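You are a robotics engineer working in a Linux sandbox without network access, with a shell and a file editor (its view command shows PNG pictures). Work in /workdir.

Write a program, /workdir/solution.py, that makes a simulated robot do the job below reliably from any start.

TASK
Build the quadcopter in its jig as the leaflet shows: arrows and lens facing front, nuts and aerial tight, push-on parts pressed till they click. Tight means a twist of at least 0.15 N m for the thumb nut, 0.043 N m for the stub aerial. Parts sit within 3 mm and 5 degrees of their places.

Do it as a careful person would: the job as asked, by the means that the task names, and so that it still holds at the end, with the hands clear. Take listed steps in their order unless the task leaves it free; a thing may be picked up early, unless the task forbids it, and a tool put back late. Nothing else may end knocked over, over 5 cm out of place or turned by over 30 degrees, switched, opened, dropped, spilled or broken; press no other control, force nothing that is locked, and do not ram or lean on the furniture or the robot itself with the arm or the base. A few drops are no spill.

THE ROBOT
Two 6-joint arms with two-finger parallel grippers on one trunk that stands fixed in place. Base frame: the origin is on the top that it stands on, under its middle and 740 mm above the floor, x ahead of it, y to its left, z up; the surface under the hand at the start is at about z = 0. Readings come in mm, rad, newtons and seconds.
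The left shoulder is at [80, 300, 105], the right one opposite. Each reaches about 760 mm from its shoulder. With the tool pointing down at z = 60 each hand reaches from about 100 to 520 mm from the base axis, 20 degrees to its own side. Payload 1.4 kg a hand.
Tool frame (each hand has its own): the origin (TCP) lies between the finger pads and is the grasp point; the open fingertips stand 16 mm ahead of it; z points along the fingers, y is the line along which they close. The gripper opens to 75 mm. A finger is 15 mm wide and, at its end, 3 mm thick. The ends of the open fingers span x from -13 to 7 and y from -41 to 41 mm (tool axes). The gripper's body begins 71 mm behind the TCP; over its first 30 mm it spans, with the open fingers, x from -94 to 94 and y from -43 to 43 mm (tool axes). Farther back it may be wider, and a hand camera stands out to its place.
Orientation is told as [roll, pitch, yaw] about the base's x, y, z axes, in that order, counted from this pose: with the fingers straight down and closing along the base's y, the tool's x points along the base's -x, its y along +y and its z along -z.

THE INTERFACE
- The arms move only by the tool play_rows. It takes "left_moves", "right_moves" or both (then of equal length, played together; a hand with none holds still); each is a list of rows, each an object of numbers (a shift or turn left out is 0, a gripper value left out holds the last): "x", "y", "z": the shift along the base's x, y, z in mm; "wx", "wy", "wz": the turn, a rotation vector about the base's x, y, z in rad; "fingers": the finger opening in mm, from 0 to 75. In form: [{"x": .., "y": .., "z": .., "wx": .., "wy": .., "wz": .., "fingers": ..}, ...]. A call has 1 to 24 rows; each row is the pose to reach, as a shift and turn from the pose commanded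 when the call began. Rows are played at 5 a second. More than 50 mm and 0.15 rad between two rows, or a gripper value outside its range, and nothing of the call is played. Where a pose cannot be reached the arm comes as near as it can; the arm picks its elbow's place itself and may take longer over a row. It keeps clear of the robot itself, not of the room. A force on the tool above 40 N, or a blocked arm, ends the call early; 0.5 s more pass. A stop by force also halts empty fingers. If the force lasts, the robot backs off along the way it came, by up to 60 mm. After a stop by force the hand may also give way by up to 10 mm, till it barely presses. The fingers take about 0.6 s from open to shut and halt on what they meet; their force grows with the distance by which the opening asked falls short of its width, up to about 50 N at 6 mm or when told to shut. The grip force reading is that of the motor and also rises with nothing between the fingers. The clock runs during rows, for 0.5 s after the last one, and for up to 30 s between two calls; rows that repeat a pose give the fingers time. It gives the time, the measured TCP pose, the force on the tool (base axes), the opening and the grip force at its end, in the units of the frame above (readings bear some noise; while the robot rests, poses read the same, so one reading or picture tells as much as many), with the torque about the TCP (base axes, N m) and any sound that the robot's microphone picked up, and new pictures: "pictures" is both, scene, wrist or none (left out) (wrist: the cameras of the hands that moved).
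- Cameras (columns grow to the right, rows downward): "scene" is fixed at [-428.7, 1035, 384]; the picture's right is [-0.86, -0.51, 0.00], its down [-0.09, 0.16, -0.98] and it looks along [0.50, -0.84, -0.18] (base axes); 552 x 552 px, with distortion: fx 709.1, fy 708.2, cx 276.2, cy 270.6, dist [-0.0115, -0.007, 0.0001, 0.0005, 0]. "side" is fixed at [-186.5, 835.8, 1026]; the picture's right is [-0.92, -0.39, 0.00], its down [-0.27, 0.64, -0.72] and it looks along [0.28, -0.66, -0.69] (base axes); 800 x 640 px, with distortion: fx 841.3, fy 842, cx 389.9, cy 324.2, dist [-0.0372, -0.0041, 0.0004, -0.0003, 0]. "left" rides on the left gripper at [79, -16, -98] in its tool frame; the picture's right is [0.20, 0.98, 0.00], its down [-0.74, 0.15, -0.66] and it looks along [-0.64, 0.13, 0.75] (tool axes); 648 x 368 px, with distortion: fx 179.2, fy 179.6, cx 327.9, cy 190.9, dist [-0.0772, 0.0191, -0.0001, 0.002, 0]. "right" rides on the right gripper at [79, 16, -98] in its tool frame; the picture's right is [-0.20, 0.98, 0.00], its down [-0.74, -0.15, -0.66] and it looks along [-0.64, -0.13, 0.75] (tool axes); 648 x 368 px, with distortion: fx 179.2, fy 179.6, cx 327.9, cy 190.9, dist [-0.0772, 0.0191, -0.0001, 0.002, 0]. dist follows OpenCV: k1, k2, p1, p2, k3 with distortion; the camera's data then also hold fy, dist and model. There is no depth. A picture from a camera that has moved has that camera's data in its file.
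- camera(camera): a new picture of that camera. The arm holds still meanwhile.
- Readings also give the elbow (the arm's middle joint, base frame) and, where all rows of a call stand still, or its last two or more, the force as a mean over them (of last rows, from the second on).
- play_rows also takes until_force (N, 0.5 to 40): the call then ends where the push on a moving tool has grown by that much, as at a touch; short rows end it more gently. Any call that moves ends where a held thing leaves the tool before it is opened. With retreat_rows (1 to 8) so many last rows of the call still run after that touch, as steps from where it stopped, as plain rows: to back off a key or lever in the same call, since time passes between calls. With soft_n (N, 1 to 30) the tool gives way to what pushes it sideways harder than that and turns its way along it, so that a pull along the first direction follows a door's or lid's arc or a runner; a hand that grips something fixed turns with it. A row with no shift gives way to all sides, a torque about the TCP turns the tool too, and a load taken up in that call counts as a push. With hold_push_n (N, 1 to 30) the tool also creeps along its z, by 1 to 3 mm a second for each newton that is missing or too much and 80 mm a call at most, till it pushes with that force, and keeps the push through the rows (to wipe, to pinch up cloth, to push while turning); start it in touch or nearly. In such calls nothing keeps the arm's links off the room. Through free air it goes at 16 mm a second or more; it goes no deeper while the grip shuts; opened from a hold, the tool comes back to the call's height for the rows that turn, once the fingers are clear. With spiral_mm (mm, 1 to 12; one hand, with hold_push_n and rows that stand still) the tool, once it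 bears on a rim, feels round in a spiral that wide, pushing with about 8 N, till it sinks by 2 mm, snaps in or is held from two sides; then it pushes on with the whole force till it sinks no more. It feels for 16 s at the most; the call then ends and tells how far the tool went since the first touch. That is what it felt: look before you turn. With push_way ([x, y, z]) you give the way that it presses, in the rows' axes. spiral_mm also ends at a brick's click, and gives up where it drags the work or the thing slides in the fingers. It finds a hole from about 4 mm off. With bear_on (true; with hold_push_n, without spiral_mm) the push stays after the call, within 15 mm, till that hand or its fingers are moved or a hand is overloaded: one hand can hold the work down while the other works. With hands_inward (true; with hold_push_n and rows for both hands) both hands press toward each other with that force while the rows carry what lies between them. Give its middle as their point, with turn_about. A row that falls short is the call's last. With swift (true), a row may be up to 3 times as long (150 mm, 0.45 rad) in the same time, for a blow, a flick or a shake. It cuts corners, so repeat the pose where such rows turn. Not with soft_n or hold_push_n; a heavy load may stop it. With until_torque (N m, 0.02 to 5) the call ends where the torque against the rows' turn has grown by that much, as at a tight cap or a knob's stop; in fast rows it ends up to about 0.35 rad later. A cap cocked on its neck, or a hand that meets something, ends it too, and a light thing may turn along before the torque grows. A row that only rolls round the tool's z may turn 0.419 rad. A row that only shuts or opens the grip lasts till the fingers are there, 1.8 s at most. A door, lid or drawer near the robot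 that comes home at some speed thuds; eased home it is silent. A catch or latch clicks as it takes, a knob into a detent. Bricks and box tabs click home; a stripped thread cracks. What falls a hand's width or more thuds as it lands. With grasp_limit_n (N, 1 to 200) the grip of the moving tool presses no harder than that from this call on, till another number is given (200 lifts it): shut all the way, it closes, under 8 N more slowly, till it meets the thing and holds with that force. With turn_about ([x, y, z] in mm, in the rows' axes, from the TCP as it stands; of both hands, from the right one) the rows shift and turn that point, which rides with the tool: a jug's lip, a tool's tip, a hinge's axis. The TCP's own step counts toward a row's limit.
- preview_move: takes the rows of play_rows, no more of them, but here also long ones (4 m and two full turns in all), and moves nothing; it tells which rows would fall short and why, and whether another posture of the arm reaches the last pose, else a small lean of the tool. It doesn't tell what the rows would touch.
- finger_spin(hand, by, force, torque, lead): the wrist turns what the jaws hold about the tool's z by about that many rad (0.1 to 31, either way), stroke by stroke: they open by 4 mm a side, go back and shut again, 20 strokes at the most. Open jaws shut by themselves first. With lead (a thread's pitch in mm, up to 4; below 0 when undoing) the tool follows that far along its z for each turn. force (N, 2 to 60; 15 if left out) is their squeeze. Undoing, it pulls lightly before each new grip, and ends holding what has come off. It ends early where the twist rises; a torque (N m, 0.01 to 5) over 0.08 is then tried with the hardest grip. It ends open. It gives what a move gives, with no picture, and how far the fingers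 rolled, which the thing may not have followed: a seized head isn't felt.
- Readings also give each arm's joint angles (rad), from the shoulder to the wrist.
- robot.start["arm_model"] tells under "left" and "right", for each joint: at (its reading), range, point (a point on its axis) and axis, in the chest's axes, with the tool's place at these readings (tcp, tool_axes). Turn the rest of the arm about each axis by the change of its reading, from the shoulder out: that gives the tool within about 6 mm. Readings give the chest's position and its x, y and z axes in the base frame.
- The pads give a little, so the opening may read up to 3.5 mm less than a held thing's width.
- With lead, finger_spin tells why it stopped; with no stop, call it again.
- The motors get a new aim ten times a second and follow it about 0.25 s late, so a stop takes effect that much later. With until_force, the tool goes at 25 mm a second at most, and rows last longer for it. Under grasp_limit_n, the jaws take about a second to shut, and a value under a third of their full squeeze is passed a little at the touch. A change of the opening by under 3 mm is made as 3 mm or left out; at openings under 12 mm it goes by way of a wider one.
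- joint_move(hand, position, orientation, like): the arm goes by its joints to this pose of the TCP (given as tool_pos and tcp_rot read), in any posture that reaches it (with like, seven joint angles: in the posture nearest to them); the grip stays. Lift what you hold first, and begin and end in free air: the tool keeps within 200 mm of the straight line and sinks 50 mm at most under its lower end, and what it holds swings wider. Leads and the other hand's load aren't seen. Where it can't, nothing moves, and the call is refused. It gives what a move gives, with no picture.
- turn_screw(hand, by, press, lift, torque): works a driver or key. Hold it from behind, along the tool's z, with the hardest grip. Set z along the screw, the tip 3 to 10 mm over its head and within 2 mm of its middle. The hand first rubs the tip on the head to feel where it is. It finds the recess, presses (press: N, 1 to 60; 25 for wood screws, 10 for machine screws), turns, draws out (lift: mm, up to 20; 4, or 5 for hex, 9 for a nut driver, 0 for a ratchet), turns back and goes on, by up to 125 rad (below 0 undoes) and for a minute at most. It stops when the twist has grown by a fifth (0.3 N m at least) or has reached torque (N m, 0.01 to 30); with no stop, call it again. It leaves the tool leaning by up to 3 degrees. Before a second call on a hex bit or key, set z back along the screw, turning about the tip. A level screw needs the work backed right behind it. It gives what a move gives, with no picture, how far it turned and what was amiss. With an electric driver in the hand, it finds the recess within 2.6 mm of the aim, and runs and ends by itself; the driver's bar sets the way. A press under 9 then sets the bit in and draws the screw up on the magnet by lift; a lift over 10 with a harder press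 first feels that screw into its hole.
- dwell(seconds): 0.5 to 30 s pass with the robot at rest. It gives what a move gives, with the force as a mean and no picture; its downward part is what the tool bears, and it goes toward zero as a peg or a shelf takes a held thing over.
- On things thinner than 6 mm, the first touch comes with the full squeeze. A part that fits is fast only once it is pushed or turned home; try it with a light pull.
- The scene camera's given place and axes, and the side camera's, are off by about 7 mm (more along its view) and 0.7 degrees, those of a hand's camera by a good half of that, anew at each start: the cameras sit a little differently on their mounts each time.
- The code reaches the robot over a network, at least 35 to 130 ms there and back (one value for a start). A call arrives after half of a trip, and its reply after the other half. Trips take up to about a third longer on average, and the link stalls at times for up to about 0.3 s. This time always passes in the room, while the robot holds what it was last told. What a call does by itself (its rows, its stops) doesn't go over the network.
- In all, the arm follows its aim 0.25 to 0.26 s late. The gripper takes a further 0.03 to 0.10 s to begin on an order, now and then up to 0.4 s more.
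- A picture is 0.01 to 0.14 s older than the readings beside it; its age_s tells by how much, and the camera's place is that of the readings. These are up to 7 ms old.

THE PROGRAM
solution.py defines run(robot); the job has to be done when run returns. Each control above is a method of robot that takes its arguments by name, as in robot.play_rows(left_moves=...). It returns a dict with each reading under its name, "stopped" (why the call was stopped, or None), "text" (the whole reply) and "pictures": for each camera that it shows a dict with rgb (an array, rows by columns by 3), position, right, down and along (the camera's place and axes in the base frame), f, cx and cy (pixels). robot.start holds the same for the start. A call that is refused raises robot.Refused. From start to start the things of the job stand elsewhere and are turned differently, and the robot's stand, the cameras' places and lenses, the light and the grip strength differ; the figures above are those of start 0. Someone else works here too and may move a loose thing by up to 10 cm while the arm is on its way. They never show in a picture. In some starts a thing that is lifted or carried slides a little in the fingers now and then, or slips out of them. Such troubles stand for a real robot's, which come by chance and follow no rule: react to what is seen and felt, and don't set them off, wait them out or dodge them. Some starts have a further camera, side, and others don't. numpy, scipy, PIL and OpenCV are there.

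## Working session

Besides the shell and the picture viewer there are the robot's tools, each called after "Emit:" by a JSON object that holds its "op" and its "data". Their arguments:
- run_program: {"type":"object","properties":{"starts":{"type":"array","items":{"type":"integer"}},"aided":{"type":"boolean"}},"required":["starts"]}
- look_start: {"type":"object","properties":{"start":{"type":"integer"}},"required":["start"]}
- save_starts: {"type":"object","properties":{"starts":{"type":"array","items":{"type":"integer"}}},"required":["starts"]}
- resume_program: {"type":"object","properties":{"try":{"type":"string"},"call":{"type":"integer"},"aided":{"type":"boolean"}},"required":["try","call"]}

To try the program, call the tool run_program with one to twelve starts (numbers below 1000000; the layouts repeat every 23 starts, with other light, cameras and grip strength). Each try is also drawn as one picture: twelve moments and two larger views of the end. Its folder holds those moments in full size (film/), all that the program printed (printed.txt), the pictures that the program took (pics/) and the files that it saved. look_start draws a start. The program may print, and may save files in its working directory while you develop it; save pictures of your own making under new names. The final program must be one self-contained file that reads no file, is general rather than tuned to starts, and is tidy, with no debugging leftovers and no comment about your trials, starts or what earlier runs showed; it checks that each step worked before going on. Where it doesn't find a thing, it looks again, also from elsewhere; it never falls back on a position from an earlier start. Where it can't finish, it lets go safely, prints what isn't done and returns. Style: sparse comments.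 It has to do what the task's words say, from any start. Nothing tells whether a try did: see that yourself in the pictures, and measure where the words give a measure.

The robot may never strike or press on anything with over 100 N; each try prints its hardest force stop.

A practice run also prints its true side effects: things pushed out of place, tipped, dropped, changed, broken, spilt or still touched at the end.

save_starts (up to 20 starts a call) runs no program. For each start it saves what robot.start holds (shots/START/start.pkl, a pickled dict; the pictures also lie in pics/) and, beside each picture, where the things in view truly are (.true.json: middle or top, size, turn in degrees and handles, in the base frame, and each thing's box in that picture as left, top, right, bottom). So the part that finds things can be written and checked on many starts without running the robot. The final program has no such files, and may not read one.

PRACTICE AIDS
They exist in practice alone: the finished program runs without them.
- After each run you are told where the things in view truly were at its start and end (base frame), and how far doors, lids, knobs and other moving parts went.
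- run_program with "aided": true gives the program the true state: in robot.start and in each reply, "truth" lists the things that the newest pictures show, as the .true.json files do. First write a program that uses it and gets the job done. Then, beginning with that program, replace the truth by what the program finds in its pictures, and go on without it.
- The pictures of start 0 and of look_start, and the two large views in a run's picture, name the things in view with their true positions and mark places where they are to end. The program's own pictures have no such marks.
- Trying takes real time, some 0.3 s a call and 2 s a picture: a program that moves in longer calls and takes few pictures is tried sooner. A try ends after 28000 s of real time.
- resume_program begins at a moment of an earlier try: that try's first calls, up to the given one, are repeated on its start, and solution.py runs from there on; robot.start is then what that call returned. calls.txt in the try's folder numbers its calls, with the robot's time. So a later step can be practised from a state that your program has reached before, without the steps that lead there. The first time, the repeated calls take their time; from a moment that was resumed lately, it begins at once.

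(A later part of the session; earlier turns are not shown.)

```bash
cd /workdir; cat src/h_cell.py src/i_plan.py
```

```text
# ---------------------------------------------------------------- the workplace

GAZES = np.array([rz(a) @ ry(-p) @ rx(s) @ DOWN for a in np.arange(24) * PI / 12
                  for p in (-0.35, -0.15, 0, 0.15, 0.3, 0.45, 0.65) for s in (-0.4, -0.2, 0, 0.2, 0.4)])
PARKED = np.array([0, -0.25, 1.8, 1.4, PI / 2, 0])
RAISED = np.array([0, 0.1, 1.2, 1.45, PI / 2, 0])
RETREATS = [(20, 0, 0), (45, 0, 0), (30, 25, 0), (55, 45, 0), (100, 0, 0), (90, 70, 0), (160, 40, 0)] + [
    (up, back, turn * PI / 4) for up, back in ((25, 30), (8, 35), (50, 70)) for turn in (4, 2, -2, 1, -1, 3, -3, 0)]
SIGHT = unit(np.array([0, -0.42, 1]))
FLOOR_GRID = grid((-60, -720), (860, 680), 4)


def best_run(gains, places):
    """The ends of the stretch with the largest sum, and that sum."""
    total = np.r_[0, gains.cumsum()]
    end = (total - np.minimum.accumulate(total)).argmax()
    start = total[:end + 1].argmin()
    edges = np.r_[places - 2, places[-1] + 2]
    return edges[start], edges[end], total[end] - total[start]


class Cell:
    """The two arms, what they have found, and their ways through it."""

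    def __init__(self, robot):
        self.cal = Calibration()
        self.hands = [Hand(robot, side, self.cal) for side in SIDES]
        self.jig, self.parts, self.views, self.surveyed = None, [], [], False
        self.table, self.table_turn = np.array([[-20., -425.], [735., 340.]]), 0.0
        self.leaflet, self.measured = (455, -330, 330), False
        self.failed = []
        self.lay_ground()

    def other(self, hand):
        return self.hands[1 - self.hands.index(hand)]

    def off_table(self, points):
        """Distances beyond the table's front, right, back and left edges."""
        local = points[..., :2] @ rz(self.table_turn)[:2, :2]
        return np.concatenate([self.table[0] - local, local - self.table[1]], -1)

    def lay_ground(self):
        """The heights of all that never moves. Walls stand at the back and right, other work lies on the left."""
        x, y = Heights.cells()
        beyond = self.off_table(np.stack([x, y], -1))
        ground = 70. * (beyond[..., 3] > 20) + 230. * (beyond[..., 3] > 110) * self.measured
        ground += 900. * ((beyond[..., 1:3] > 10 * self.measured).any(-1) | (np.hypot(np.maximum(x, 0), y) < 28))
        ground += np.select([np.hypot(x, y) < r for r in (40, 51, 57)], [112, 72, 52])
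        for side in SIDES:
            u, v = (x, y) - apply(self.cal.foot(side), SHOULDER[side])[:2, None, None]
            ground += np.select([np.hypot(u, v) < 46, (abs(u + 7) < 43) & (abs(v) < 106)], [170, 60])
        foot, right, left = self.leaflet
        u, v = beyond[..., 2] + self.table[1, 0], beyond[..., 3] + self.table[1, 1]
        ground = np.maximum(ground, np.clip((u - foot) * 1.6 + 6, 0, 265) * ((v > right - 4) & (v < left + 4)))
        self.ground = np.float32(ground)
        self.remap()

    def heights_without(self, part):
        return Heights(self.ground, [apply(b.T, s.points) for b in self.standing(part) for s in b.model.solids])

    def remap(self):
        """Until the parts are known, anything may stand on the table."""
        self.heights = self.heights_without(None) if self.surveyed else Heights(np.maximum(self.ground, 62))

    def room(self, hand, q, extra=10):
        frames = hand.frames(q)
        load = None if hand.load is None else apply(self.cal.mount(hand.side) @ hand.grip, hand.load.kind.skin)
        return np.minimum(self.heights.room(hand.side, frames, hand.gap, extra, load),
                          apart(frames, self.other(hand).frames()) + 5)

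    def clear_way(self, hand, a, b, extra=10, least=6):
        return self.room(hand, np.linspace(a, b, int(abs(b - a).max() / 0.025) + 3), extra).min() > least

    def ways_out(self, hand, q):
        """This posture, and roomy ones above or beside it to which the way from it is clear."""
        T = hand.tool(q)
        inward = unit((SHOULDER[hand.side] - T[:3, 3]) * [1, 1, 0])
        found = hand.readings(np.array([shifted(T, up * UP + rz(turn) @ inward * back) for up, back, turn in RETREATS]))
        least, ways = min(4, self.room(hand, q, 1) - 1), [q]
        for way in found[slack(found) > 0.02]:
            if len(ways) < 7 and self.room(hand, way) > 6 and self.clear_way(hand, q, way, 1, least):
                ways.append(way)
        return ways

    def route(self, hand, q, start=None):
        if slack(q) < 0:
            return None
        starts, ends = self.ways_out(hand, hand.q if start is None else start), self.ways_out(hand, q)
        for i, j in sorted(itertools.product(range(len(starts)), range(len(ends))), key=sum):
            if self.clear_way(hand, starts[i], ends[j]):
                return [starts[i]] * (i > 0) + [ends[j]] + [q] * (j > 0)
        for via in [PARKED, *(np.where(np.arange(6) % 5, raised, share * starts[0] + (1 - share) * q)
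                              for raised in (PARKED, RAISED) for share in (0.5, 0, 1, 0.25, 0.75))]:
            i = next((i for i, way in enumerate(starts) if self.clear_way(hand, way, via)), None)
            j = next((j for j, way in enumerate(ends) if i is not None and self.clear_way(hand, via, way)), None)
            if j is not None:
                return [starts[i]] * (i > 0) + [via, ends[j]] + [q] * (j > 0)
        return None

    def park(self, hand):
        if abs(hand.q - PARKED).max() > 0.15:
            self.travel(hand, PARKED, False)

    def travel(self, hand, q, make_way=True):
        if make_way:
            self.park(self.other(hand))
        way = self.route(hand, q)
        if way is None:
            raise Fault(f'the {hand.side} arm has no free way')
        for step in way:
            hand.sweep(step)

    # ------------------------------------------------------------ looking

    def viewpoints(self, hand, target, distances):
        """Postures that look at a point, with how slanted the view is and the distance."""
        mount = self.cal.mount(hand.side)
        ray = mount[:3, :3] @ SIGHT
        T = np.array([pose(target - R @ (mount[:3, 3] + d * ray), R) for R in GAZES for d in distances])
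        q, slant = hand.readings(T), np.arccos(-T[:, 2, :3] @ ray)
        good = np.flatnonzero((slack(q) > 0.1) & (q[:, 2] < 2.5) & (slant < 1.0))
        good = good[self.room(hand, q[good], 16) > 18] if len(good) else good
        return q[good], slant[good], np.tile(distances, len(GAZES))[good]

    def look_from(self, hand, postures, cost):
        """A picture from the cheapest of the postures that the arm can get to."""
        for k in np.argsort(cost)[:6]:
            if self.route(hand, postures[k]):
                with contextlib.suppress(Fault):
                    self.travel(hand, postures[k])
                    return self.look(hand)
        return None

    def look_at(self, hand, target, distance=250, slant=0.0):
        self.park(self.other(hand))
        q, slants, distances = self.viewpoints(hand, target, distance * np.array([0.85, 1, 1.15, 1.35]))
        return self.look_from(hand, q, 1.5 * (slants - slant) ** 2 + abs(distances - distance) / 150
                              + 0.1 * abs(q - hand.q).max(1, initial=0))

    def look(self, hand):
        view = hand.picture()
        self.place_view(view)
        self.tone(hand, view)
        return view

    def place_view(self, view):
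        mount = self.cal.mount(view.side)
        view.T = self.cal.tool(view.side, view.q, view.lag) @ mount
        view.riders = [(gripper_model(round(view.gap)), inv(mount))]

    def on_table(self, spots):
        return (self.off_table(spots).max(-1) < 3) & (Heights.lookup(self.ground, spots) < 10)

    def tone(self, hand, view):
        """Evens out a picture's colours and marks where loose parts could show."""
        pixels = grid((1.5, 1.5), view.size, 4)
        shape, spots = pixels.shape[:2], view.on_plane(pixels, 0)
        unhidden = view.trace(view.with_riders([]), view.rays(pixels))[0] < 0
        free = unhidden & self.on_table(spots)
        likely = free | unhidden & self.on_table(view.on_plane(pixels, 30))
        view.free = cv2.resize(np.uint8(likely.reshape(shape)), tuple(view.size), interpolation=cv2.INTER_NEAREST) > 0
        if self.jig:
            free &= abs(apply(inv(self.jig.T), spots)[:, :2]).max(1) > 99
        free = free.reshape(shape)
        small = cv2.resize(view.raw, free.shape[::-1], interpolation=cv2.INTER_AREA)[free]
        if len(small) > 300:
            blueness = tones(small) @ [0, -1, 1]
            hand.table_colours.append(np.median(small[blueness > np.percentile(blueness, 85) - 0.1], 0))
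        even_out(view, free, np.median(hand.table_colours or [TABLE], 0))

    def measure_table(self):
        """Finds the table's edges and the leaflet's foot from where the pictures show bare table."""
        spots = np.concatenate([FLOOR_GRID, 0 * FLOOR_GRID[..., :1]], -1)
        votes = 0
        for view in self.views:
            self.place_view(view)
            local = apply(inv(view.T), spots)
            uv = view.pixels(local)
            tone = view.sample(uv, view.tones) - tones(TABLE)
            votes += ((norm(tone[..., 1:]) < 0.055) & (abs(tone[..., 0]) < 0.55) & view.inside(uv, 2)
                      & (local[..., 2] > 0.35 * norm(local)) & (norm(local) < 750))
        us, vs, best = FLOOR_GRID[0, :, 0], FLOOR_GRID[:, 0, 1], None
        for turn in np.arange(-6, 6.1, 0.5) * DEG:
            cells = np.float32((FLOOR_GRID @ rz(-turn)[:2, :2] - FLOOR_GRID[0, 0]) / 4)
            bare = cv2.remap(np.float32(votes >= 2), cells, None, cv2.INTER_LINEAR)
            right, left, across = best_run(bare[:, (us > 120) & (us < 480)].mean(1) - 0.3, vs)
            _, back, along = best_run(bare[(vs > right) & (vs < left)].mean(0) - 0.2, us)
            if best is None or across + along > best[0]:
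                best = across + along, turn, bare, right, left, back
        _, self.table_turn, bare, right, left, back = best
        self.table, self.measured = np.array([[-20, right], [back, left]]), True
        u, v = self.jig.T[:2, 3] @ rz(self.table_turn)[:2, :2]
        foot = best_run(np.where(us > u + 104, 0.5 - bare[abs(vs - v) < 130].mean(0), -1), us)[0]
        strip = 0.35 - bare[:, (us > foot + 6) & (us < foot + 50)].mean(1)
        self.leaflet = (foot, *best_run(np.where(abs(vs - v) < 300, strip, -1), vs)[:2])
        self.lay_ground()

    def survey(self, shift=0):
        """Pictures of the whole table."""
        spots = grid((130 + shift / 2, self.table[0, 1] + 110 + shift), self.table[1] - 60, 230)
        spots = np.c_[spots.reshape(-1, 2), np.zeros(spots[..., 0].size)] @ rz(-self.table_turn)
        spots = spots[(Heights.lookup(self.ground, spots) < 60) & (norm(spots - self.jig.T[:3, 3]) > 70)]
        views = []
        for hand, sign in zip(self.hands, (1, -1)):
            own = spots[sign * spots[:, 1] > 0]
            for spot in own[np.argsort(np.arctan2(*(own - SHOULDER[hand.side])[:, 1::-1].T))]:
                views.append(self.look_at(hand, spot))
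        return [view for view in views if view]

    def sight_jig(self, view):
        """Finds the jig in a view and learns the arm's errors from it."""
        seen = None
        if self.jig and any(s[0] == view.side for s in self.cal.sightings):
            seen = Body(self.jig.model, self.jig.T, spread_of(8, 3))
            fit([view], [seen], (6, 4, 3, 2), coarse=12)
        if seen is None or seen.support < 0.58:
            seen = find_jig(view)
        if seen is None or seen.support < 0.5 or seen.extent < 450:
            return False
        if self.jig is None:
            self.jig = Body(JIG.model, resting(JIG, 0, seen.T[:2, 3], heading(seen.T)))
            self.jig.anchor = self.jig.T, spread_of((100, 100, 0.01), (0.01, 0.01, 30))
        self.cal.add(view, self.jig, seen.T, 4 * seen.doubt + spread_of(0.35, 0.1))
        self.cal.solve(3)
        return True

    def calibrate(self, hand):
        """Looks at the jig from postures that differ as much as can be."""
        self.park(self.other(hand))
        been, sighted = [], 0
        for _ in range(16):
            centre = self.jig.T[:3, 3] if self.jig else np.array([360., 0, 0])
            q, slant, _ = self.viewpoints(hand, centre + 15 * UP, np.array([205, 250, 310] if sighted > 1 else [260, 300]))
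            novelty = np.min([norm((q - b) * [1.5, 2, 2, 1.5, 1.5, 0.7]) for b in been], 0) if been else 0
            view = self.look_from(hand, q, (0.8 if sighted > 1 else 3) * slant ** 2 - novelty)
            been.append(hand.q)
            if view is not None:
                hand.find_mount(view)
                self.place_view(view)
                self.views.append(view)
                sighted += self.sight_jig(view)
            if sighted >= 7:
                return
        raise Fault(f'the {hand.side} camera has not found the jig')

    # ------------------------------------------------------------ finding the parts

    def standing(self, but=None):
        return [self.jig] + [part for part in self.parts if part.state != 'held' and part is not but]

    def missing(self, kind):
        return kind.count - sum(part.kind is kind for part in self.parts)

    def second_looks(self, part, views):
        """The part as the nearest views that take it in have it."""
        near = [(norm(part.middle() - view.T[:3, 3]), k) for k, view in enumerate(views)
                if view.inside(view.project(part.middle()), 12)]
        looks = []
        for distance, k in sorted(near):
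            if distance < 430 and len(looks) < 4:
                seen = refit(views[k], part, self.standing(part), 6, 4)
                looks += [(views[k], seen)] * int(seen.shown > 0.75)
        return looks

    def find_parts(self, views, any_rest=False):
        """Adds the parts that are missing, as far as the views show them."""
        for key in dict.fromkeys(kind.key for kind in KINDS):
            kinds = [kind for kind in KINDS if kind.key == key]
            if not any(map(self.missing, kinds)):
                continue
            seeds = [(norm(view.on_plane(middle, 10)[0] - view.T[:3, 3]), view, middle, area)
                     for view in views for middle, area in blots(view, key, view.free)]
            tried = []
            for distance, view, middle, area in sorted(seeds, key=lambda seed: seed[0]):
                at = view.on_plane(middle, 10)[0]
                patch = view.rays(middle + grid((-2, -2), (3, 3), 2))
                if distance > 480 or not any(map(self.missing, kinds)):
                    break
                if sum(norm(at - t) < 15 for t in tried) > 3 or (view.trace(self.standing(), patch)[0] >= 0).any():
                    continue
                part = explain(view, middle, area, kinds, self.standing(), any_rest)
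                tried += [at] * (part is not None)
                if part and self.missing(part.kind) and part.looks_right() and self.on_table(part.middle()):
                    looks = [(v, seen) for v, seen in self.second_looks(part, views) if v is not view]
                    if not looks or np.mean([seen.looks_right() for _, seen in looks]) > 0.3:
                        self.parts.append(part)
                        self.learn_from(part, [(view, part)] + looks)

    def learn_from(self, part, looks):
        """Uses the lines of sight to a loose part to learn the arms' errors away from the jig."""
        part.mark = Body(part.model, part.T)
        part.mark.anchor = part.T, spread_of((50, 50, 0.2), (0.1, 0.1, 40))
        for view, seen in looks:
            if seen.looks_right():
                ray = unit(seen.T[:3, 3] - view.T[:3, 3])
                doubt = spread_of(0.9, 20)
                doubt[:3, :3] += 12 ** 2 * np.outer(ray, ray)
                self.cal.add(view, part.mark, seen.T, doubt)

    def take_stock(self):
        """Learns the arms' errors, the table and the parts."""
        for hand in self.hands:
            self.park(hand)
        for hand in self.hands:
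            self.calibrate(hand)
            self.park(hand)
            self.views.append(self.look(hand))
        for shift in (0, 115, -50):
            self.measure_table()
            self.views += self.survey(shift)
            self.measure_table()
            for view in self.views:
                self.tone(self.hands[SIDES.index(view.side)], view)
            self.find_parts(self.views, any_rest=shift < 0)
            self.cal.solve(3)
            for part in self.parts:
                part.T = resting(part.kind, part.rest, part.mark.T[:2, 3] + (part.middle() - part.T[:3, 3])[:2],
                                 heading(part.T @ inv(part.kind.rests[part.rest])))
            if not any(map(self.missing, KINDS)):
                break
        self.jig.anchor = self.jig.T, spread_of(0.01, 0.01)
        pickle.dump([slim(v, True) for v in self.views], open('views.pkl', 'wb'))  # DEV
        self.surveyed, self.views = True, []
        self.remap()

    def review(self, view, around, within=200):
        """Checks the loose parts near a point against a view, and looks for those that have gone."""
        gone = []
        for part in self.parts:
            if part.state == 'loose' and norm(part.middle() - around) < within and norm(part.middle() - view.T[:3, 3]) < 330:
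                seen = refit(view, part, self.standing(part), 4, 5)
                if seen.looks_right():
                    part.T = seen.T if norm(part.middle() - around) < 20 else part.T
                elif seen.shown > 0.8 and (seen.match < 0.05 or seen.support < 0.3):
                    note('gone', view, seen, part.kind.name)
                    gone.append(part)
        if gone:
            self.find_again(gone, [view])
        return not gone

    def find_again(self, gone, views):
        self.parts = [part for part in self.parts if part not in gone]
        self.find_parts(views, any_rest=True)
        self.surveyed = False
        self.remap()
        for part, distance, hand in itertools.product(gone, (280, 210), self.hands):
            if self.missing(part.kind) and not hand.load:
                views += filter(None, [self.look_at(hand, part.middle(), distance)])
                self.find_parts(views, any_rest=True)
        for shift in (0, 115):
            if any(self.missing(part.kind) for part in gone):
                self.find_parts(self.survey(shift), any_rest=True)
        self.surveyed = True
        self.remap()


# ---------------------------------------------------------------- planning grasps

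Hold = collections.namedtuple('Hold', 'point axis width depth floor for_fitting', defaults=[True])
Leg = collections.namedtuple('Leg', 'cost hand hold grasp source target rest last')
ALONG_X, ALONG_Y = (1, 0, 0), (0, 1, 0)
HOLDS = {ARM: [Hold((-70, 0, 4.2), ALONG_Y, 16.2, 4, 0.3), Hold((0, 0, 15), ALONG_Y, 23.4, 8, 5, False)],
         BOARD: [Hold((0, 0, 10.5), axis, 27, 7, 4) for axis in (ALONG_X, ALONG_Y)],
         NUT: [Hold((0, 0, 14.3), ALONG_Y, 25, 7, 5)],
         CONTROLLER: [Hold((0, 0, 6.5), axis, 32, 6, 1.2) for axis in (ALONG_X, ALONG_Y)],
         DOME: [Hold((0, 0, 20), ALONG_Y, 55, 10, 8)],
         BATTERY: [Hold((0, 0, 18), ALONG_X, 29, 7, 10), Hold((0, 0, 18), ALONG_Y, 56, 7, 10)],
         NOSE: [Hold((0, 0, 15), ALONG_Y, 21.9, 7, 7.5)],
         PUCK: [Hold((0, 0, 28.5), ALONG_Y, 25.8, 7, 10)],
         AERIAL: [Hold((0, 0, 32), ALONG_Y, 12.7, 9, 10)],
         TEAL_PROP: [Hold((0, 0, 10), ALONG_Y, 12, 6, 4)]}
HOLDS[ORANGE_PROP] = HOLDS[TEAL_PROP]
ENTRY = {ARM: 20.8, BOARD: 15.3, NUT: 12.8, CONTROLLER: 5.6, DOME: 20.1, BATTERY: 7.9, NOSE: 5.2, PUCK: 10, AERIAL: 5.8,
         TEAL_PROP: 7, ORANGE_PROP: 7}
HOVER, FINGER_END, WIDER_TO_TAKE, WIDER_TO_LEAVE, REGRASP_COST = 22, 15.8, 14, 8, 4


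@functools.cache
def grasps(kind, rest, hold):
    """Tool poses in the part's frame by which it can be taken from the table."""
    T, found = kind.rests[rest], []
    point, axis = apply(T, hold.point), T[:3, :3] @ hold.axis
    tilts = np.arange(-36, 37, 9) if rest == 0 else np.r_[-52:-25:4, -14, 0, 14, 28:53:4]
    for y, tilt in itertools.product((axis, -axis) if abs(axis[2]) < 0.2 else (), tilts * DEG):
        z = unit(y * y[2] - UP)
        R = np.c_[np.cross(y, z), y, z] @ ry(tilt)
        depth = min(hold.depth, (point[2] - (hold.floor if rest == 0 else 0.7) - 6.2 * abs(np.sin(tilt))) / np.cos(tilt))
        if depth > 1:
            found.append(inv(T) @ pose(point + (depth - FINGER_END) * R[:, 2], R))
    return np.array(found).reshape(-1, 4, 4)


def twins(kind, T):
    """The poses in which a part looks as it does at T."""
    n = kind.fold or (24 if abs(T[2, 2]) > 0.9 else 1)
    return np.array([T @ pose(R=rz(2 * PI * k / n)) for k in range(n)])


class Planner:
    """Finds the cheapest way to bring a part to its goal, if need be by putting it down and taking it anew."""

    def __init__(self, cell, part):
        self.cell, self.part = cell, part
        self.heights = cell.heights_without(part)

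    def costs(self, hand, poses, grasp, gap, lean, hover=HOVER):
        """For each grasp (rows) and pose of the part: how awkward it is to hold it there."""
        tools = poses @ grasp[:, None]
        q = hand.readings(tools)
        ease = np.minimum(slack(q), slack(hand.readings(pose(hover * UP) @ tools)))
        cost, good = np.full(ease.shape, np.inf), ease > 0.035
        if good.any():
            frames = hand.frames(q[good])
            tight, roomy = (self.heights.room(hand.side, frames, min(gap, 75), extra) > -0.2 for extra in (0, 4))
            tight &= apart(frames, self.cell.other(hand).frames(PARKED)) > 8
            cost[good] = np.where(tight, 0.06 / ease[good] + 1.5 * ~roomy + lean * (1 + tools[good][:, 2, 2]), np.inf)
        return cost

    def stations(self):
        """Ways to put the part down in free places, spread over where the arms work best."""
        kind, spots = self.part.kind, grid((110, -420), (440, 421), 12).reshape(-1, 2)
        bare = (self.heights.map < 2) & (self.cell.off_table(np.stack(Heights.cells(), -1)).max(-1) < 0)
        free = cv2.distanceTransform(np.uint8(bare), cv2.DIST_L2, 3)
        rests = {0, self.part.rest} | {k for k, T in enumerate(kind.rests) if self.part.T[2, 2] < -0.5 and abs(T[2, 2]) < 0.6}
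        found = []
        for rest in rests:
            for turn in np.arange(12 // len(twins(kind, kind.rests[rest])) or 1) * PI / 6:
                outline = cv2.convexHull(np.float32(apply(resting(kind, rest, (0, 0), turn), kind.skin)[:, :2]))[:, 0]
                outline = np.vstack([outline, (outline + np.roll(outline, 1, 0)) / 2, outline / 2])
                room = Heights.lookup(free, spots[:, None] + outline).min(1)
                for wish in (170, 0), (200, 80), (200, -80), (320, 210), (320, -210), (270, 0):
                    merit = np.where(room > 9, np.minimum(room, 35) - 0.3 * norm(spots - wish), -np.inf)
                    if np.isfinite(merit.max()):
                        found.append((rest, twins(kind, resting(kind, rest, spots[merit.argmax()], turn))))
                        room = np.where(norm(spots - spots[merit.argmax()]) < 35, 0, room)
        return found

    def search(self, goal, stations, fitting_cost):
        kind = self.part.kind
        states = [(self.part.rest, twins(kind, self.part.T))] + stations
        poses, owner = np.concatenate([s[1] for s in states]), np.repeat(range(len(states)), [len(s[1]) for s in states])
        rest_of, ends, moves = np.array([s[0] for s in states])[owner], twins(kind, goal), []
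        for hand, rest, hold in itertools.product(self.cell.hands, set(rest_of), HOLDS[kind]):
            grasp = grasps(kind, rest, hold)
            if len(grasp):
                there = self.costs(hand, poses, grasp, hold.width + WIDER_TO_TAKE, 8)
                fitting = (self.costs(hand, ends, grasp, hold.width + WIDER_TO_LEAVE, 16, ENTRY[kind] + 8)
                           + fitting_cost(hand, ends @ grasp[:, None]))
                moves.append((hand, hold, grasp, np.where(rest_of == rest, there, np.inf), np.where(owner > 0, there, np.inf),
                              fitting if hold.for_fitting else fitting + np.inf))
        to_go, best = np.full(len(states), np.inf), None
        for _ in range(4 if stations else 1):
            for hand, hold, grasp, take, leave, fitting in moves:
                onward = np.c_[fitting, leave + to_go[owner] + REGRASP_COST]
                total = take + onward.min(1)[:, None]
                np.minimum.at(to_go, owner, total.min(0))
                g, k = np.unravel_index(np.where(owner == 0, total, np.inf).argmin(), total.shape)
                if total[g, k] < (best.cost if best else np.inf):
                    end = onward[g].argmin()
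                    best = Leg(total[g, k], hand, hold, grasp[g], poses[k], np.r_[ends, poses][end],
                               np.r_[[0] * len(ends), rest_of][end], end < len(ends))
        return best

    def first_leg(self, goal, fitting_cost, direct=False):
        leg = self.search(goal, [], fitting_cost)
        return leg if direct or leg and leg.cost < REGRASP_COST + 1.5 else self.search(goal, self.stations(), fitting_cost)
```

```bash
cd /workdir; cat dev/common.py dev/e8.py dev/e6.py dev/lib.py dev/n.py; cat src/e_room.py
```

```text
import pickle,time,os,sys,traceback
np.set_printoptions(precision=2,suppress=True,linewidth=170)
def slim(v,raw=False):
    v=copy.copy(v); v.raw=np.uint8(v.raw if raw else np.clip(v.image+0.5,0,255)); v.riders=[]
    for k in ('image','tones','bare','free'): v.__dict__.pop(k,None)
    return v.__dict__
import types,io
SOL=types.ModuleType('sol'); sys.modules['sol']=SOL
for _n,_v in list(globals().items()):
    if isinstance(_v,type) and _v.__module__==__name__ or _n in ('Hold','Leg'): _v.__module__='sol'; setattr(SOL,_n,_v)
SHARED={k.name:k for k in KINDS+[JIG]}; SHARED.update({'m '+k.name:k.model for k in KINDS+[JIG]})
class Counted:
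    def __init__(s,robot,n=0): s.robot,s.n,s.start,s.Refused=robot,n,robot.start,robot.Refused
    def __getattr__(s,name):
        def call(**k):
            r=getattr(s.robot,name)(**k); s.n+=1; s.last=r; return r
        return call
def save_state(c,robot,tag):
    class P(pickle.Pickler):
        def persistent_id(s,o):
            if o is robot: return 'robot'
            if isinstance(o,Heights) or o is c.ground or any(o is h.reply for h in c.hands): return 'none'
            if isinstance(o,(Kind,Model)):
                for n,v in SHARED.items():
                    if v is o: return n
    with open('ck_%d_%s.pkl'%(robot.n,tag),'wb') as f: P(f).dump(c)
def load_state(path,robot):
    class U(pickle.Unpickler):
        def persistent_load(s,n): return robot if n=='robot' else None if n=='none' else SHARED[n]
    c=U(open(path,'rb')).load(); c.lay_ground()
    if robot:
        for h in c.hands: h.read(robot.start)
    return c
def resume(robot,folder,n):
    import glob
    robot=Counted(robot,n); return load_state(glob.glob('/workdir/runs/%s/ck_%d_*.pkl'%(folder,n))[0],robot),robot
NOTES=[]
def note(tag,*a):
    out=[tag]
    for x in a:
        if isinstance(x,View):
            NOTES.append((tag,slim(x),[(b.kind.name if hasattr(b,'kind') else 'jig',b.T) for b in a if isinstance(b,Body)])); out.append('#%d'%(len(NOTES)-1))
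        elif isinstance(x,Body): out.append('sup %.2f ext %d'%(x.support,x.extent)+(' match %.2f shown %.2f'%(x.match,x.shown) if hasattr(x,'match') else ''))
        elif isinstance(x,Hand): out.append('gap %.1f F %s'%(x.gap,x.force.round(1)))
        elif isinstance(x,np.ndarray) and x.shape==(6,) and abs(x[3:]).max()<0.2 and (x<0).any(): out.append(str(np.r_[x[:3],x[3:]/DEG].round(1)))
        else: out.append(str(x))
    print(*out)
def dump_notes(): pickle.dump(NOTES,open('notes.pkl','wb'))
def upright(hand,tools): return np.where(tools[...,2,2]<-0.999,0,np.inf)
def best_leg(c,kind,goal):
    fc=upright if kind in (NUT,AERIAL) else (lambda h,t:0)
    legs=[(Planner(c,p).first_leg(goal,fc,True),p) for p in c.parts if p.kind is kind and p.state=='loose']
    leg,p=min(legs,key=lambda l:l[0].cost if l[0] else 99)
    return Planner(c,p).first_leg(goal,fc),p
def fetch(c,H,kind,goal):
    for _ in range(6):
        leg,p=best_leg(c,kind,goal)
        print('==',kind.name,p.T[:2,3],leg.hand.side,leg.last,'tilt %.0f/%.0f'%tuple(np.arccos(min(1,-(T@leg.grasp)[2,2]))/DEG for T in (leg.source,leg.target)))
        try:
            H.take(p,leg)
            if leg.last: return leg,p
            H.put_down(leg)
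        except Fault as e:
            print('FAULT',e)
            if leg.hand.load: raise
def drop_on(c,H,kind,T):
    goal=c.jig.T@T; leg,p=fetch(c,H,kind,goal); h=leg.hand
    for k in range(4):
        bias=H.line_up(h,goal,ENTRY[kind]+2)
        if H.lower(h,goal,bias)[2]<1.8: break
        h.line(H.tool_for(h,shifted(goal,(ENTRY[kind]+8)*UP),bias))
    bias=H.sight(h); note('seated',gap_between(H.held_at(h,bias),goal))
    H.let_go(h,leg,H.held_at(h,bias),'fitted')
def said(h):
    t=h.reply['text'].split('\n'); return ' | '.join(l for l in t if not l.startswith(('left_','right_','chest','time_s','left joints','right joints')))
def brief(*tags):
    import re
    sys.stdout.flush()

def quiet(): sys.stdout=open('log.txt','w',1)
PLAYS=[]
_play=Hand.play
def _logged(self,aims,fingers=None,look=False,**how):
    a0,q0=self.aim,self.q; r=_play(self,aims,fingers,look,**how); R=self.reply
    PLAYS.append(dict(side=self.side,a0=a0,q0=q0,aims=np.array(aims),q=self.q,how=how,stopped=r,force=self.force,torque=np.array(R[self.side+'_torque']),t=R['time_s'],n=getattr(self.robot,'n',0),said=said(self),fingers=fingers,gap=self.gap))
    return r
Hand.play=_logged
def dump_notes(): pickle.dump(NOTES,open('notes.pkl','wb')); pickle.dump(PLAYS,open('plays.pkl','wb'))
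def run(robot):
    quiet(); c,robot=resume(robot,'018_start0',343); H=Handler(c)
    try:
        kind,T=STEPS[7]
        goal=c.jig.T@T; leg,p=fetch(c,H,kind,goal); h=leg.hand; goal=leg.target
        bias=H.line_up(h,goal,ENTRY[kind]+2); c.dev=(leg,p,goal,bias); save_state(c,robot,'nutabove')
        H.lower(h,goal,bias,3)
        bias=H.sight(h); note('on',gap_between(H.held_at(h,bias),goal)); c.dev=(leg,p,goal,bias); save_state(c,robot,'nuton')
        for k in range(3):
            h.spin(by=6.3,lead=1.0,torque=0.2); print(said(h)); note('spun',gap_between(H.held_at(h,bias),goal),h,h.reply['time_s'])
            v=c.look(h); seen=Part(NUT,shifted(goal,(H.held_at(h,bias)[2,3]-goal[2,3])*UP)); seen.spread=spread_of((.3,.3,4),.3); fit([v],[seen]+backdrop(c.standing(),goal[:3,3]),(5,3,2)); note('nut',v,seen,gap_between(seen.T,goal))
    except Exception: traceback.print_exc(file=sys.stdout)
    dump_notes()
def run(robot):
    quiet(); robot=Counted(robot); c=Cell(robot); H=Handler(c)
    try:
        c.take_stock(); save_state(c,robot,'stock'); print('missing',[k.name for k in KINDS if c.missing(k)])
        for kind,T in STEPS[:5]:
            drop_on(c,H,kind,T)
        save_state(c,robot,'board')
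    except Exception: traceback.print_exc(file=sys.stdout)
    dump_notes()
import glob as _g
for f in sorted(_g.glob('/workdir/src/[a-y]_*.py'))+['/workdir/dev/tools.py','/workdir/dev/plot.py']: exec(compile(open(f).read(),f,'exec'))
def toolT(e,h): return pose(e[h+'_tool_pos'],Rotation.from_euler('xyz',e[h+'_tcp_rot']).as_matrix()@DOWN)
class NoRobot:
    start=pickle.load(open('/workdir/shots/0/start.pkl','rb'))
def load_cell(path):
    D=pickle.load(open(path,'rb')); c=Cell(NoRobot()); c.cal.errors=D['errors']; c.jig=Body(JIG.model,D['jig']); c.lay_ground()
    for d in D['views']:
        v=object.__new__(View); v.__dict__=dict({'gap':75},**d); v.raw=np.float32(v.raw); c.place_view(v); c.tone(c.hands[SIDES.index(v.side)],v); c.views.append(v)
    return c,D
def truth(s):
    th={}
    for f in glob.glob(f'/workdir/shots/{s%23}/pics/*.true.json'):
        for x in json.load(open(f))['things']: th[(x['name'],tuple(x['centre']))]=x
    return list(th.values())
def load_measured(path):
    c,D=load_cell(path); c.measure_table()
    for v in c.views: c.tone(c.hands[SIDES.index(v.side)],v)
    return c,D
def load_layout(s):
    D=pickle.load(open(f'/workdir/dev/layout{s}.pkl','rb')); c=Cell(NoRobot()); c.cal.errors=D['errors']; c.jig=Body(JIG.model,D['jig'])
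    c.table,c.table_turn,c.leaflet=D['table']; c.measured=c.surveyed=True
    K={k.name:k for k in KINDS}; c.parts=[Part(K[n],T,r) for n,r,T in D['parts']]
    for h in c.hands: h.q=h.aim=PARKED
    c.lay_ground(); return c
exec(compile(open('/workdir/dev/common.py').read(),'common','exec'))
def load_ck(folder,n): return load_state(glob.glob('/workdir/runs/%s/ck_%d_*.pkl'%(folder,n))[0],None)
def load_notes(folder):
    out=[]
    for tag,d,b in pickle.load(open('/workdir/runs/%s/notes.pkl'%folder,'rb')):
        v=object.__new__(View); v.__dict__=d; v.image=v.raw=np.float32(v.raw); out.append((tag,v,b))
    return out
exec(open('dev/lib.py').read())
ims=[]; lab=[]; S=int(os.environ.get('S',2)); cache={}
def get(a):
    f,k=a.split(':')
    if f not in cache: cache[f]=load_notes(os.path.basename(sorted(glob.glob('runs/%s*'%f))[0]))
    return cache[f][int(k)]
for a in sys.argv[1:]:
    tag,v,bs=get(a); v.spread=None
    bodies=[Body(SHARED[n].model,T) for n,T in bs]; v.riders=[(gripper_model(round(v.gap)),inv(MOUNT[v.side]))]
    e=fit([v],bodies,(1.5,))[0] if bodies else None
    crop=tuple(map(int,os.environ['CROP'].split(','))) if 'CROP' in os.environ else None
    if crop is None:
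        uv=v.project(apply(bodies[0].T,bodies[0].model.corners)); m=(uv.min(0)+uv.max(0))/2; r=int(os.environ.get('R',70)); m=np.clip(m,r,v.size-r).astype(int); crop=(m[0]-r,m[1]-r,m[0]+r,m[1]+r)
    if os.environ.get('BOTH') or os.environ.get('RAW'): ims.append(draw(v,None,S,crop)); lab.append(a+' '+tag)
    if not os.environ.get('RAW'): ims.append(draw(v,e,S,crop)); lab.append('%s %s %.2f'%(a,tag,bodies[0].support if bodies else 0))
montage(ims,int(os.environ.get('COLS',3)),labels=lab)


# ---------------------------------------------------------------- room to move

FINGER_TIP = skin(finger_solids(0)[3:4], 3)
FINGER_ROOT = skin(finger_solids(0)[4:6], 11)
HAND = {side: skin([box((-94, 12), (-50, 50), (-160, -64), BLACK),
                    box((-21, 21), (-21, 21), (-24, 2), BLACK).moved(MOUNT[side]),
                    box((12, 70), (-15, 15), (-135, -100), BLACK)], 13) for side in SIDES}
LINKS = [(2, skin([box((-45, 260), (-38, 38), (-40, 95), BLACK)], 40)),
         (3, skin([box((-40, 100), (-36, 36), (-108, 35), BLACK)], 25))]
BULK = [(1, (0, 0, 60), 50), (1, (0, 0, 160), 45), (2, (0, 0, 10), 60), (2, (90, 0, 60), 42), (2, (170, 0, 60), 42),
        (3, (0, 0, 0), 50), (3, (55, 0, -70), 50), (5, (0, 0, -20), 50), (5, (0, 0, -100), 85),
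        (5, (-120, 0, -60), 38), (5, (-44, 0, -150), 48)]


def finger_points(points, gap):
    one = points + [0, gap / 2, 0]
    return np.vstack([one, one * [1, -1, 1]])


def placed(T, points):
    """Points in many frames at once: (..., n, 3)."""
    return points @ np.swapaxes(T[..., :3, :3], -1, -2) + T[..., None, :3, 3]


def bulk(frames):
    """Middles of the balls that stand for an arm."""
    return np.stack([placed(frames[..., k, :, :], np.array([at], float))[..., 0, :] for k, at, _ in BULK], -2)


def apart(frames, other):
    """The distance between two arms."""
    radii = np.array([r for *_, r in BULK])
    return (norm(bulk(frames)[..., None, :] - bulk(other)) - radii - radii[:, None]).min((-1, -2))


class Heights:
    """A map of how high things stand, a cell to the millimetre."""

    ORIGIN, SHAPE = np.array([-300, -800]), (1600, 1250)

    def __init__(self, ground=None, solids=()):
        self.map = np.zeros(self.SHAPE, np.float32) if ground is None else ground.copy()
        for points in sorted(solids, key=lambda p: p[:, 2].max()):
            cells = points[:, :2] - self.ORIGIN
            lo = np.maximum(cells.min(0).astype(int) - 1, 0)
            patch = self.map[lo[1]:int(cells[:, 1].max()) + 3, lo[0]:int(cells[:, 0].max()) + 3]
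            if patch.size:
                outline = cv2.convexHull(np.round((cells - lo) * 8).astype(np.int32))
                mask = cv2.fillConvexPoly(np.zeros(patch.shape, np.uint8), outline, 1, shift=3)
                np.maximum(patch, mask * np.float32(points[:, 2].max()), out=patch)
        self.wider = {0: self.map}

    @classmethod
    def cells(cls):
        return np.meshgrid(np.arange(cls.SHAPE[1]) + cls.ORIGIN[0], np.arange(cls.SHAPE[0]) + cls.ORIGIN[1])

    @classmethod
    def lookup(cls, values, points):
        i = np.clip((points[..., 1] - cls.ORIGIN[1] + 0.5).astype(int), 0, cls.SHAPE[0] - 1)
        j = np.clip((points[..., 0] - cls.ORIGIN[0] + 0.5).astype(int), 0, cls.SHAPE[1] - 1)
        return values[i, j]

    def above(self, points, margin):
        """The points' heights over whatever stands within margin of them."""
        if margin not in self.wider:
            grown = self.map
            for k in range(margin):
                grown = cv2.dilate(grown, cv2.getStructuringElement(cv2.MORPH_RECT if k % 2 else cv2.MORPH_CROSS, (3, 3)))
            self.wider[margin] = grown
        return points[..., 2] - self.lookup(self.wider[margin], points)

    def room(self, side, frames, gap, extra=0, load=None):
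        """By how much an arm with these link frames clears everything; extra widens the margins."""
        tool = frames[..., -1, :, :] @ FLANGE
        body = np.vstack([finger_points(FINGER_ROOT, gap), HAND[side]])
        tips = finger_points(FINGER_TIP, gap) if load is None else np.vstack([finger_points(FINGER_TIP, gap), load])
        room = np.minimum(self.above(placed(tool, tips[::3] if extra > 4 else tips), 2 + extra).min(-1),
                          self.above(placed(tool, body), 6 + extra).min(-1) - 3)
        for k, points in LINKS:
            room = np.minimum(room, self.above(placed(frames[..., k, :, :], points), 6 + extra).min(-1) - 10)
        return room
```

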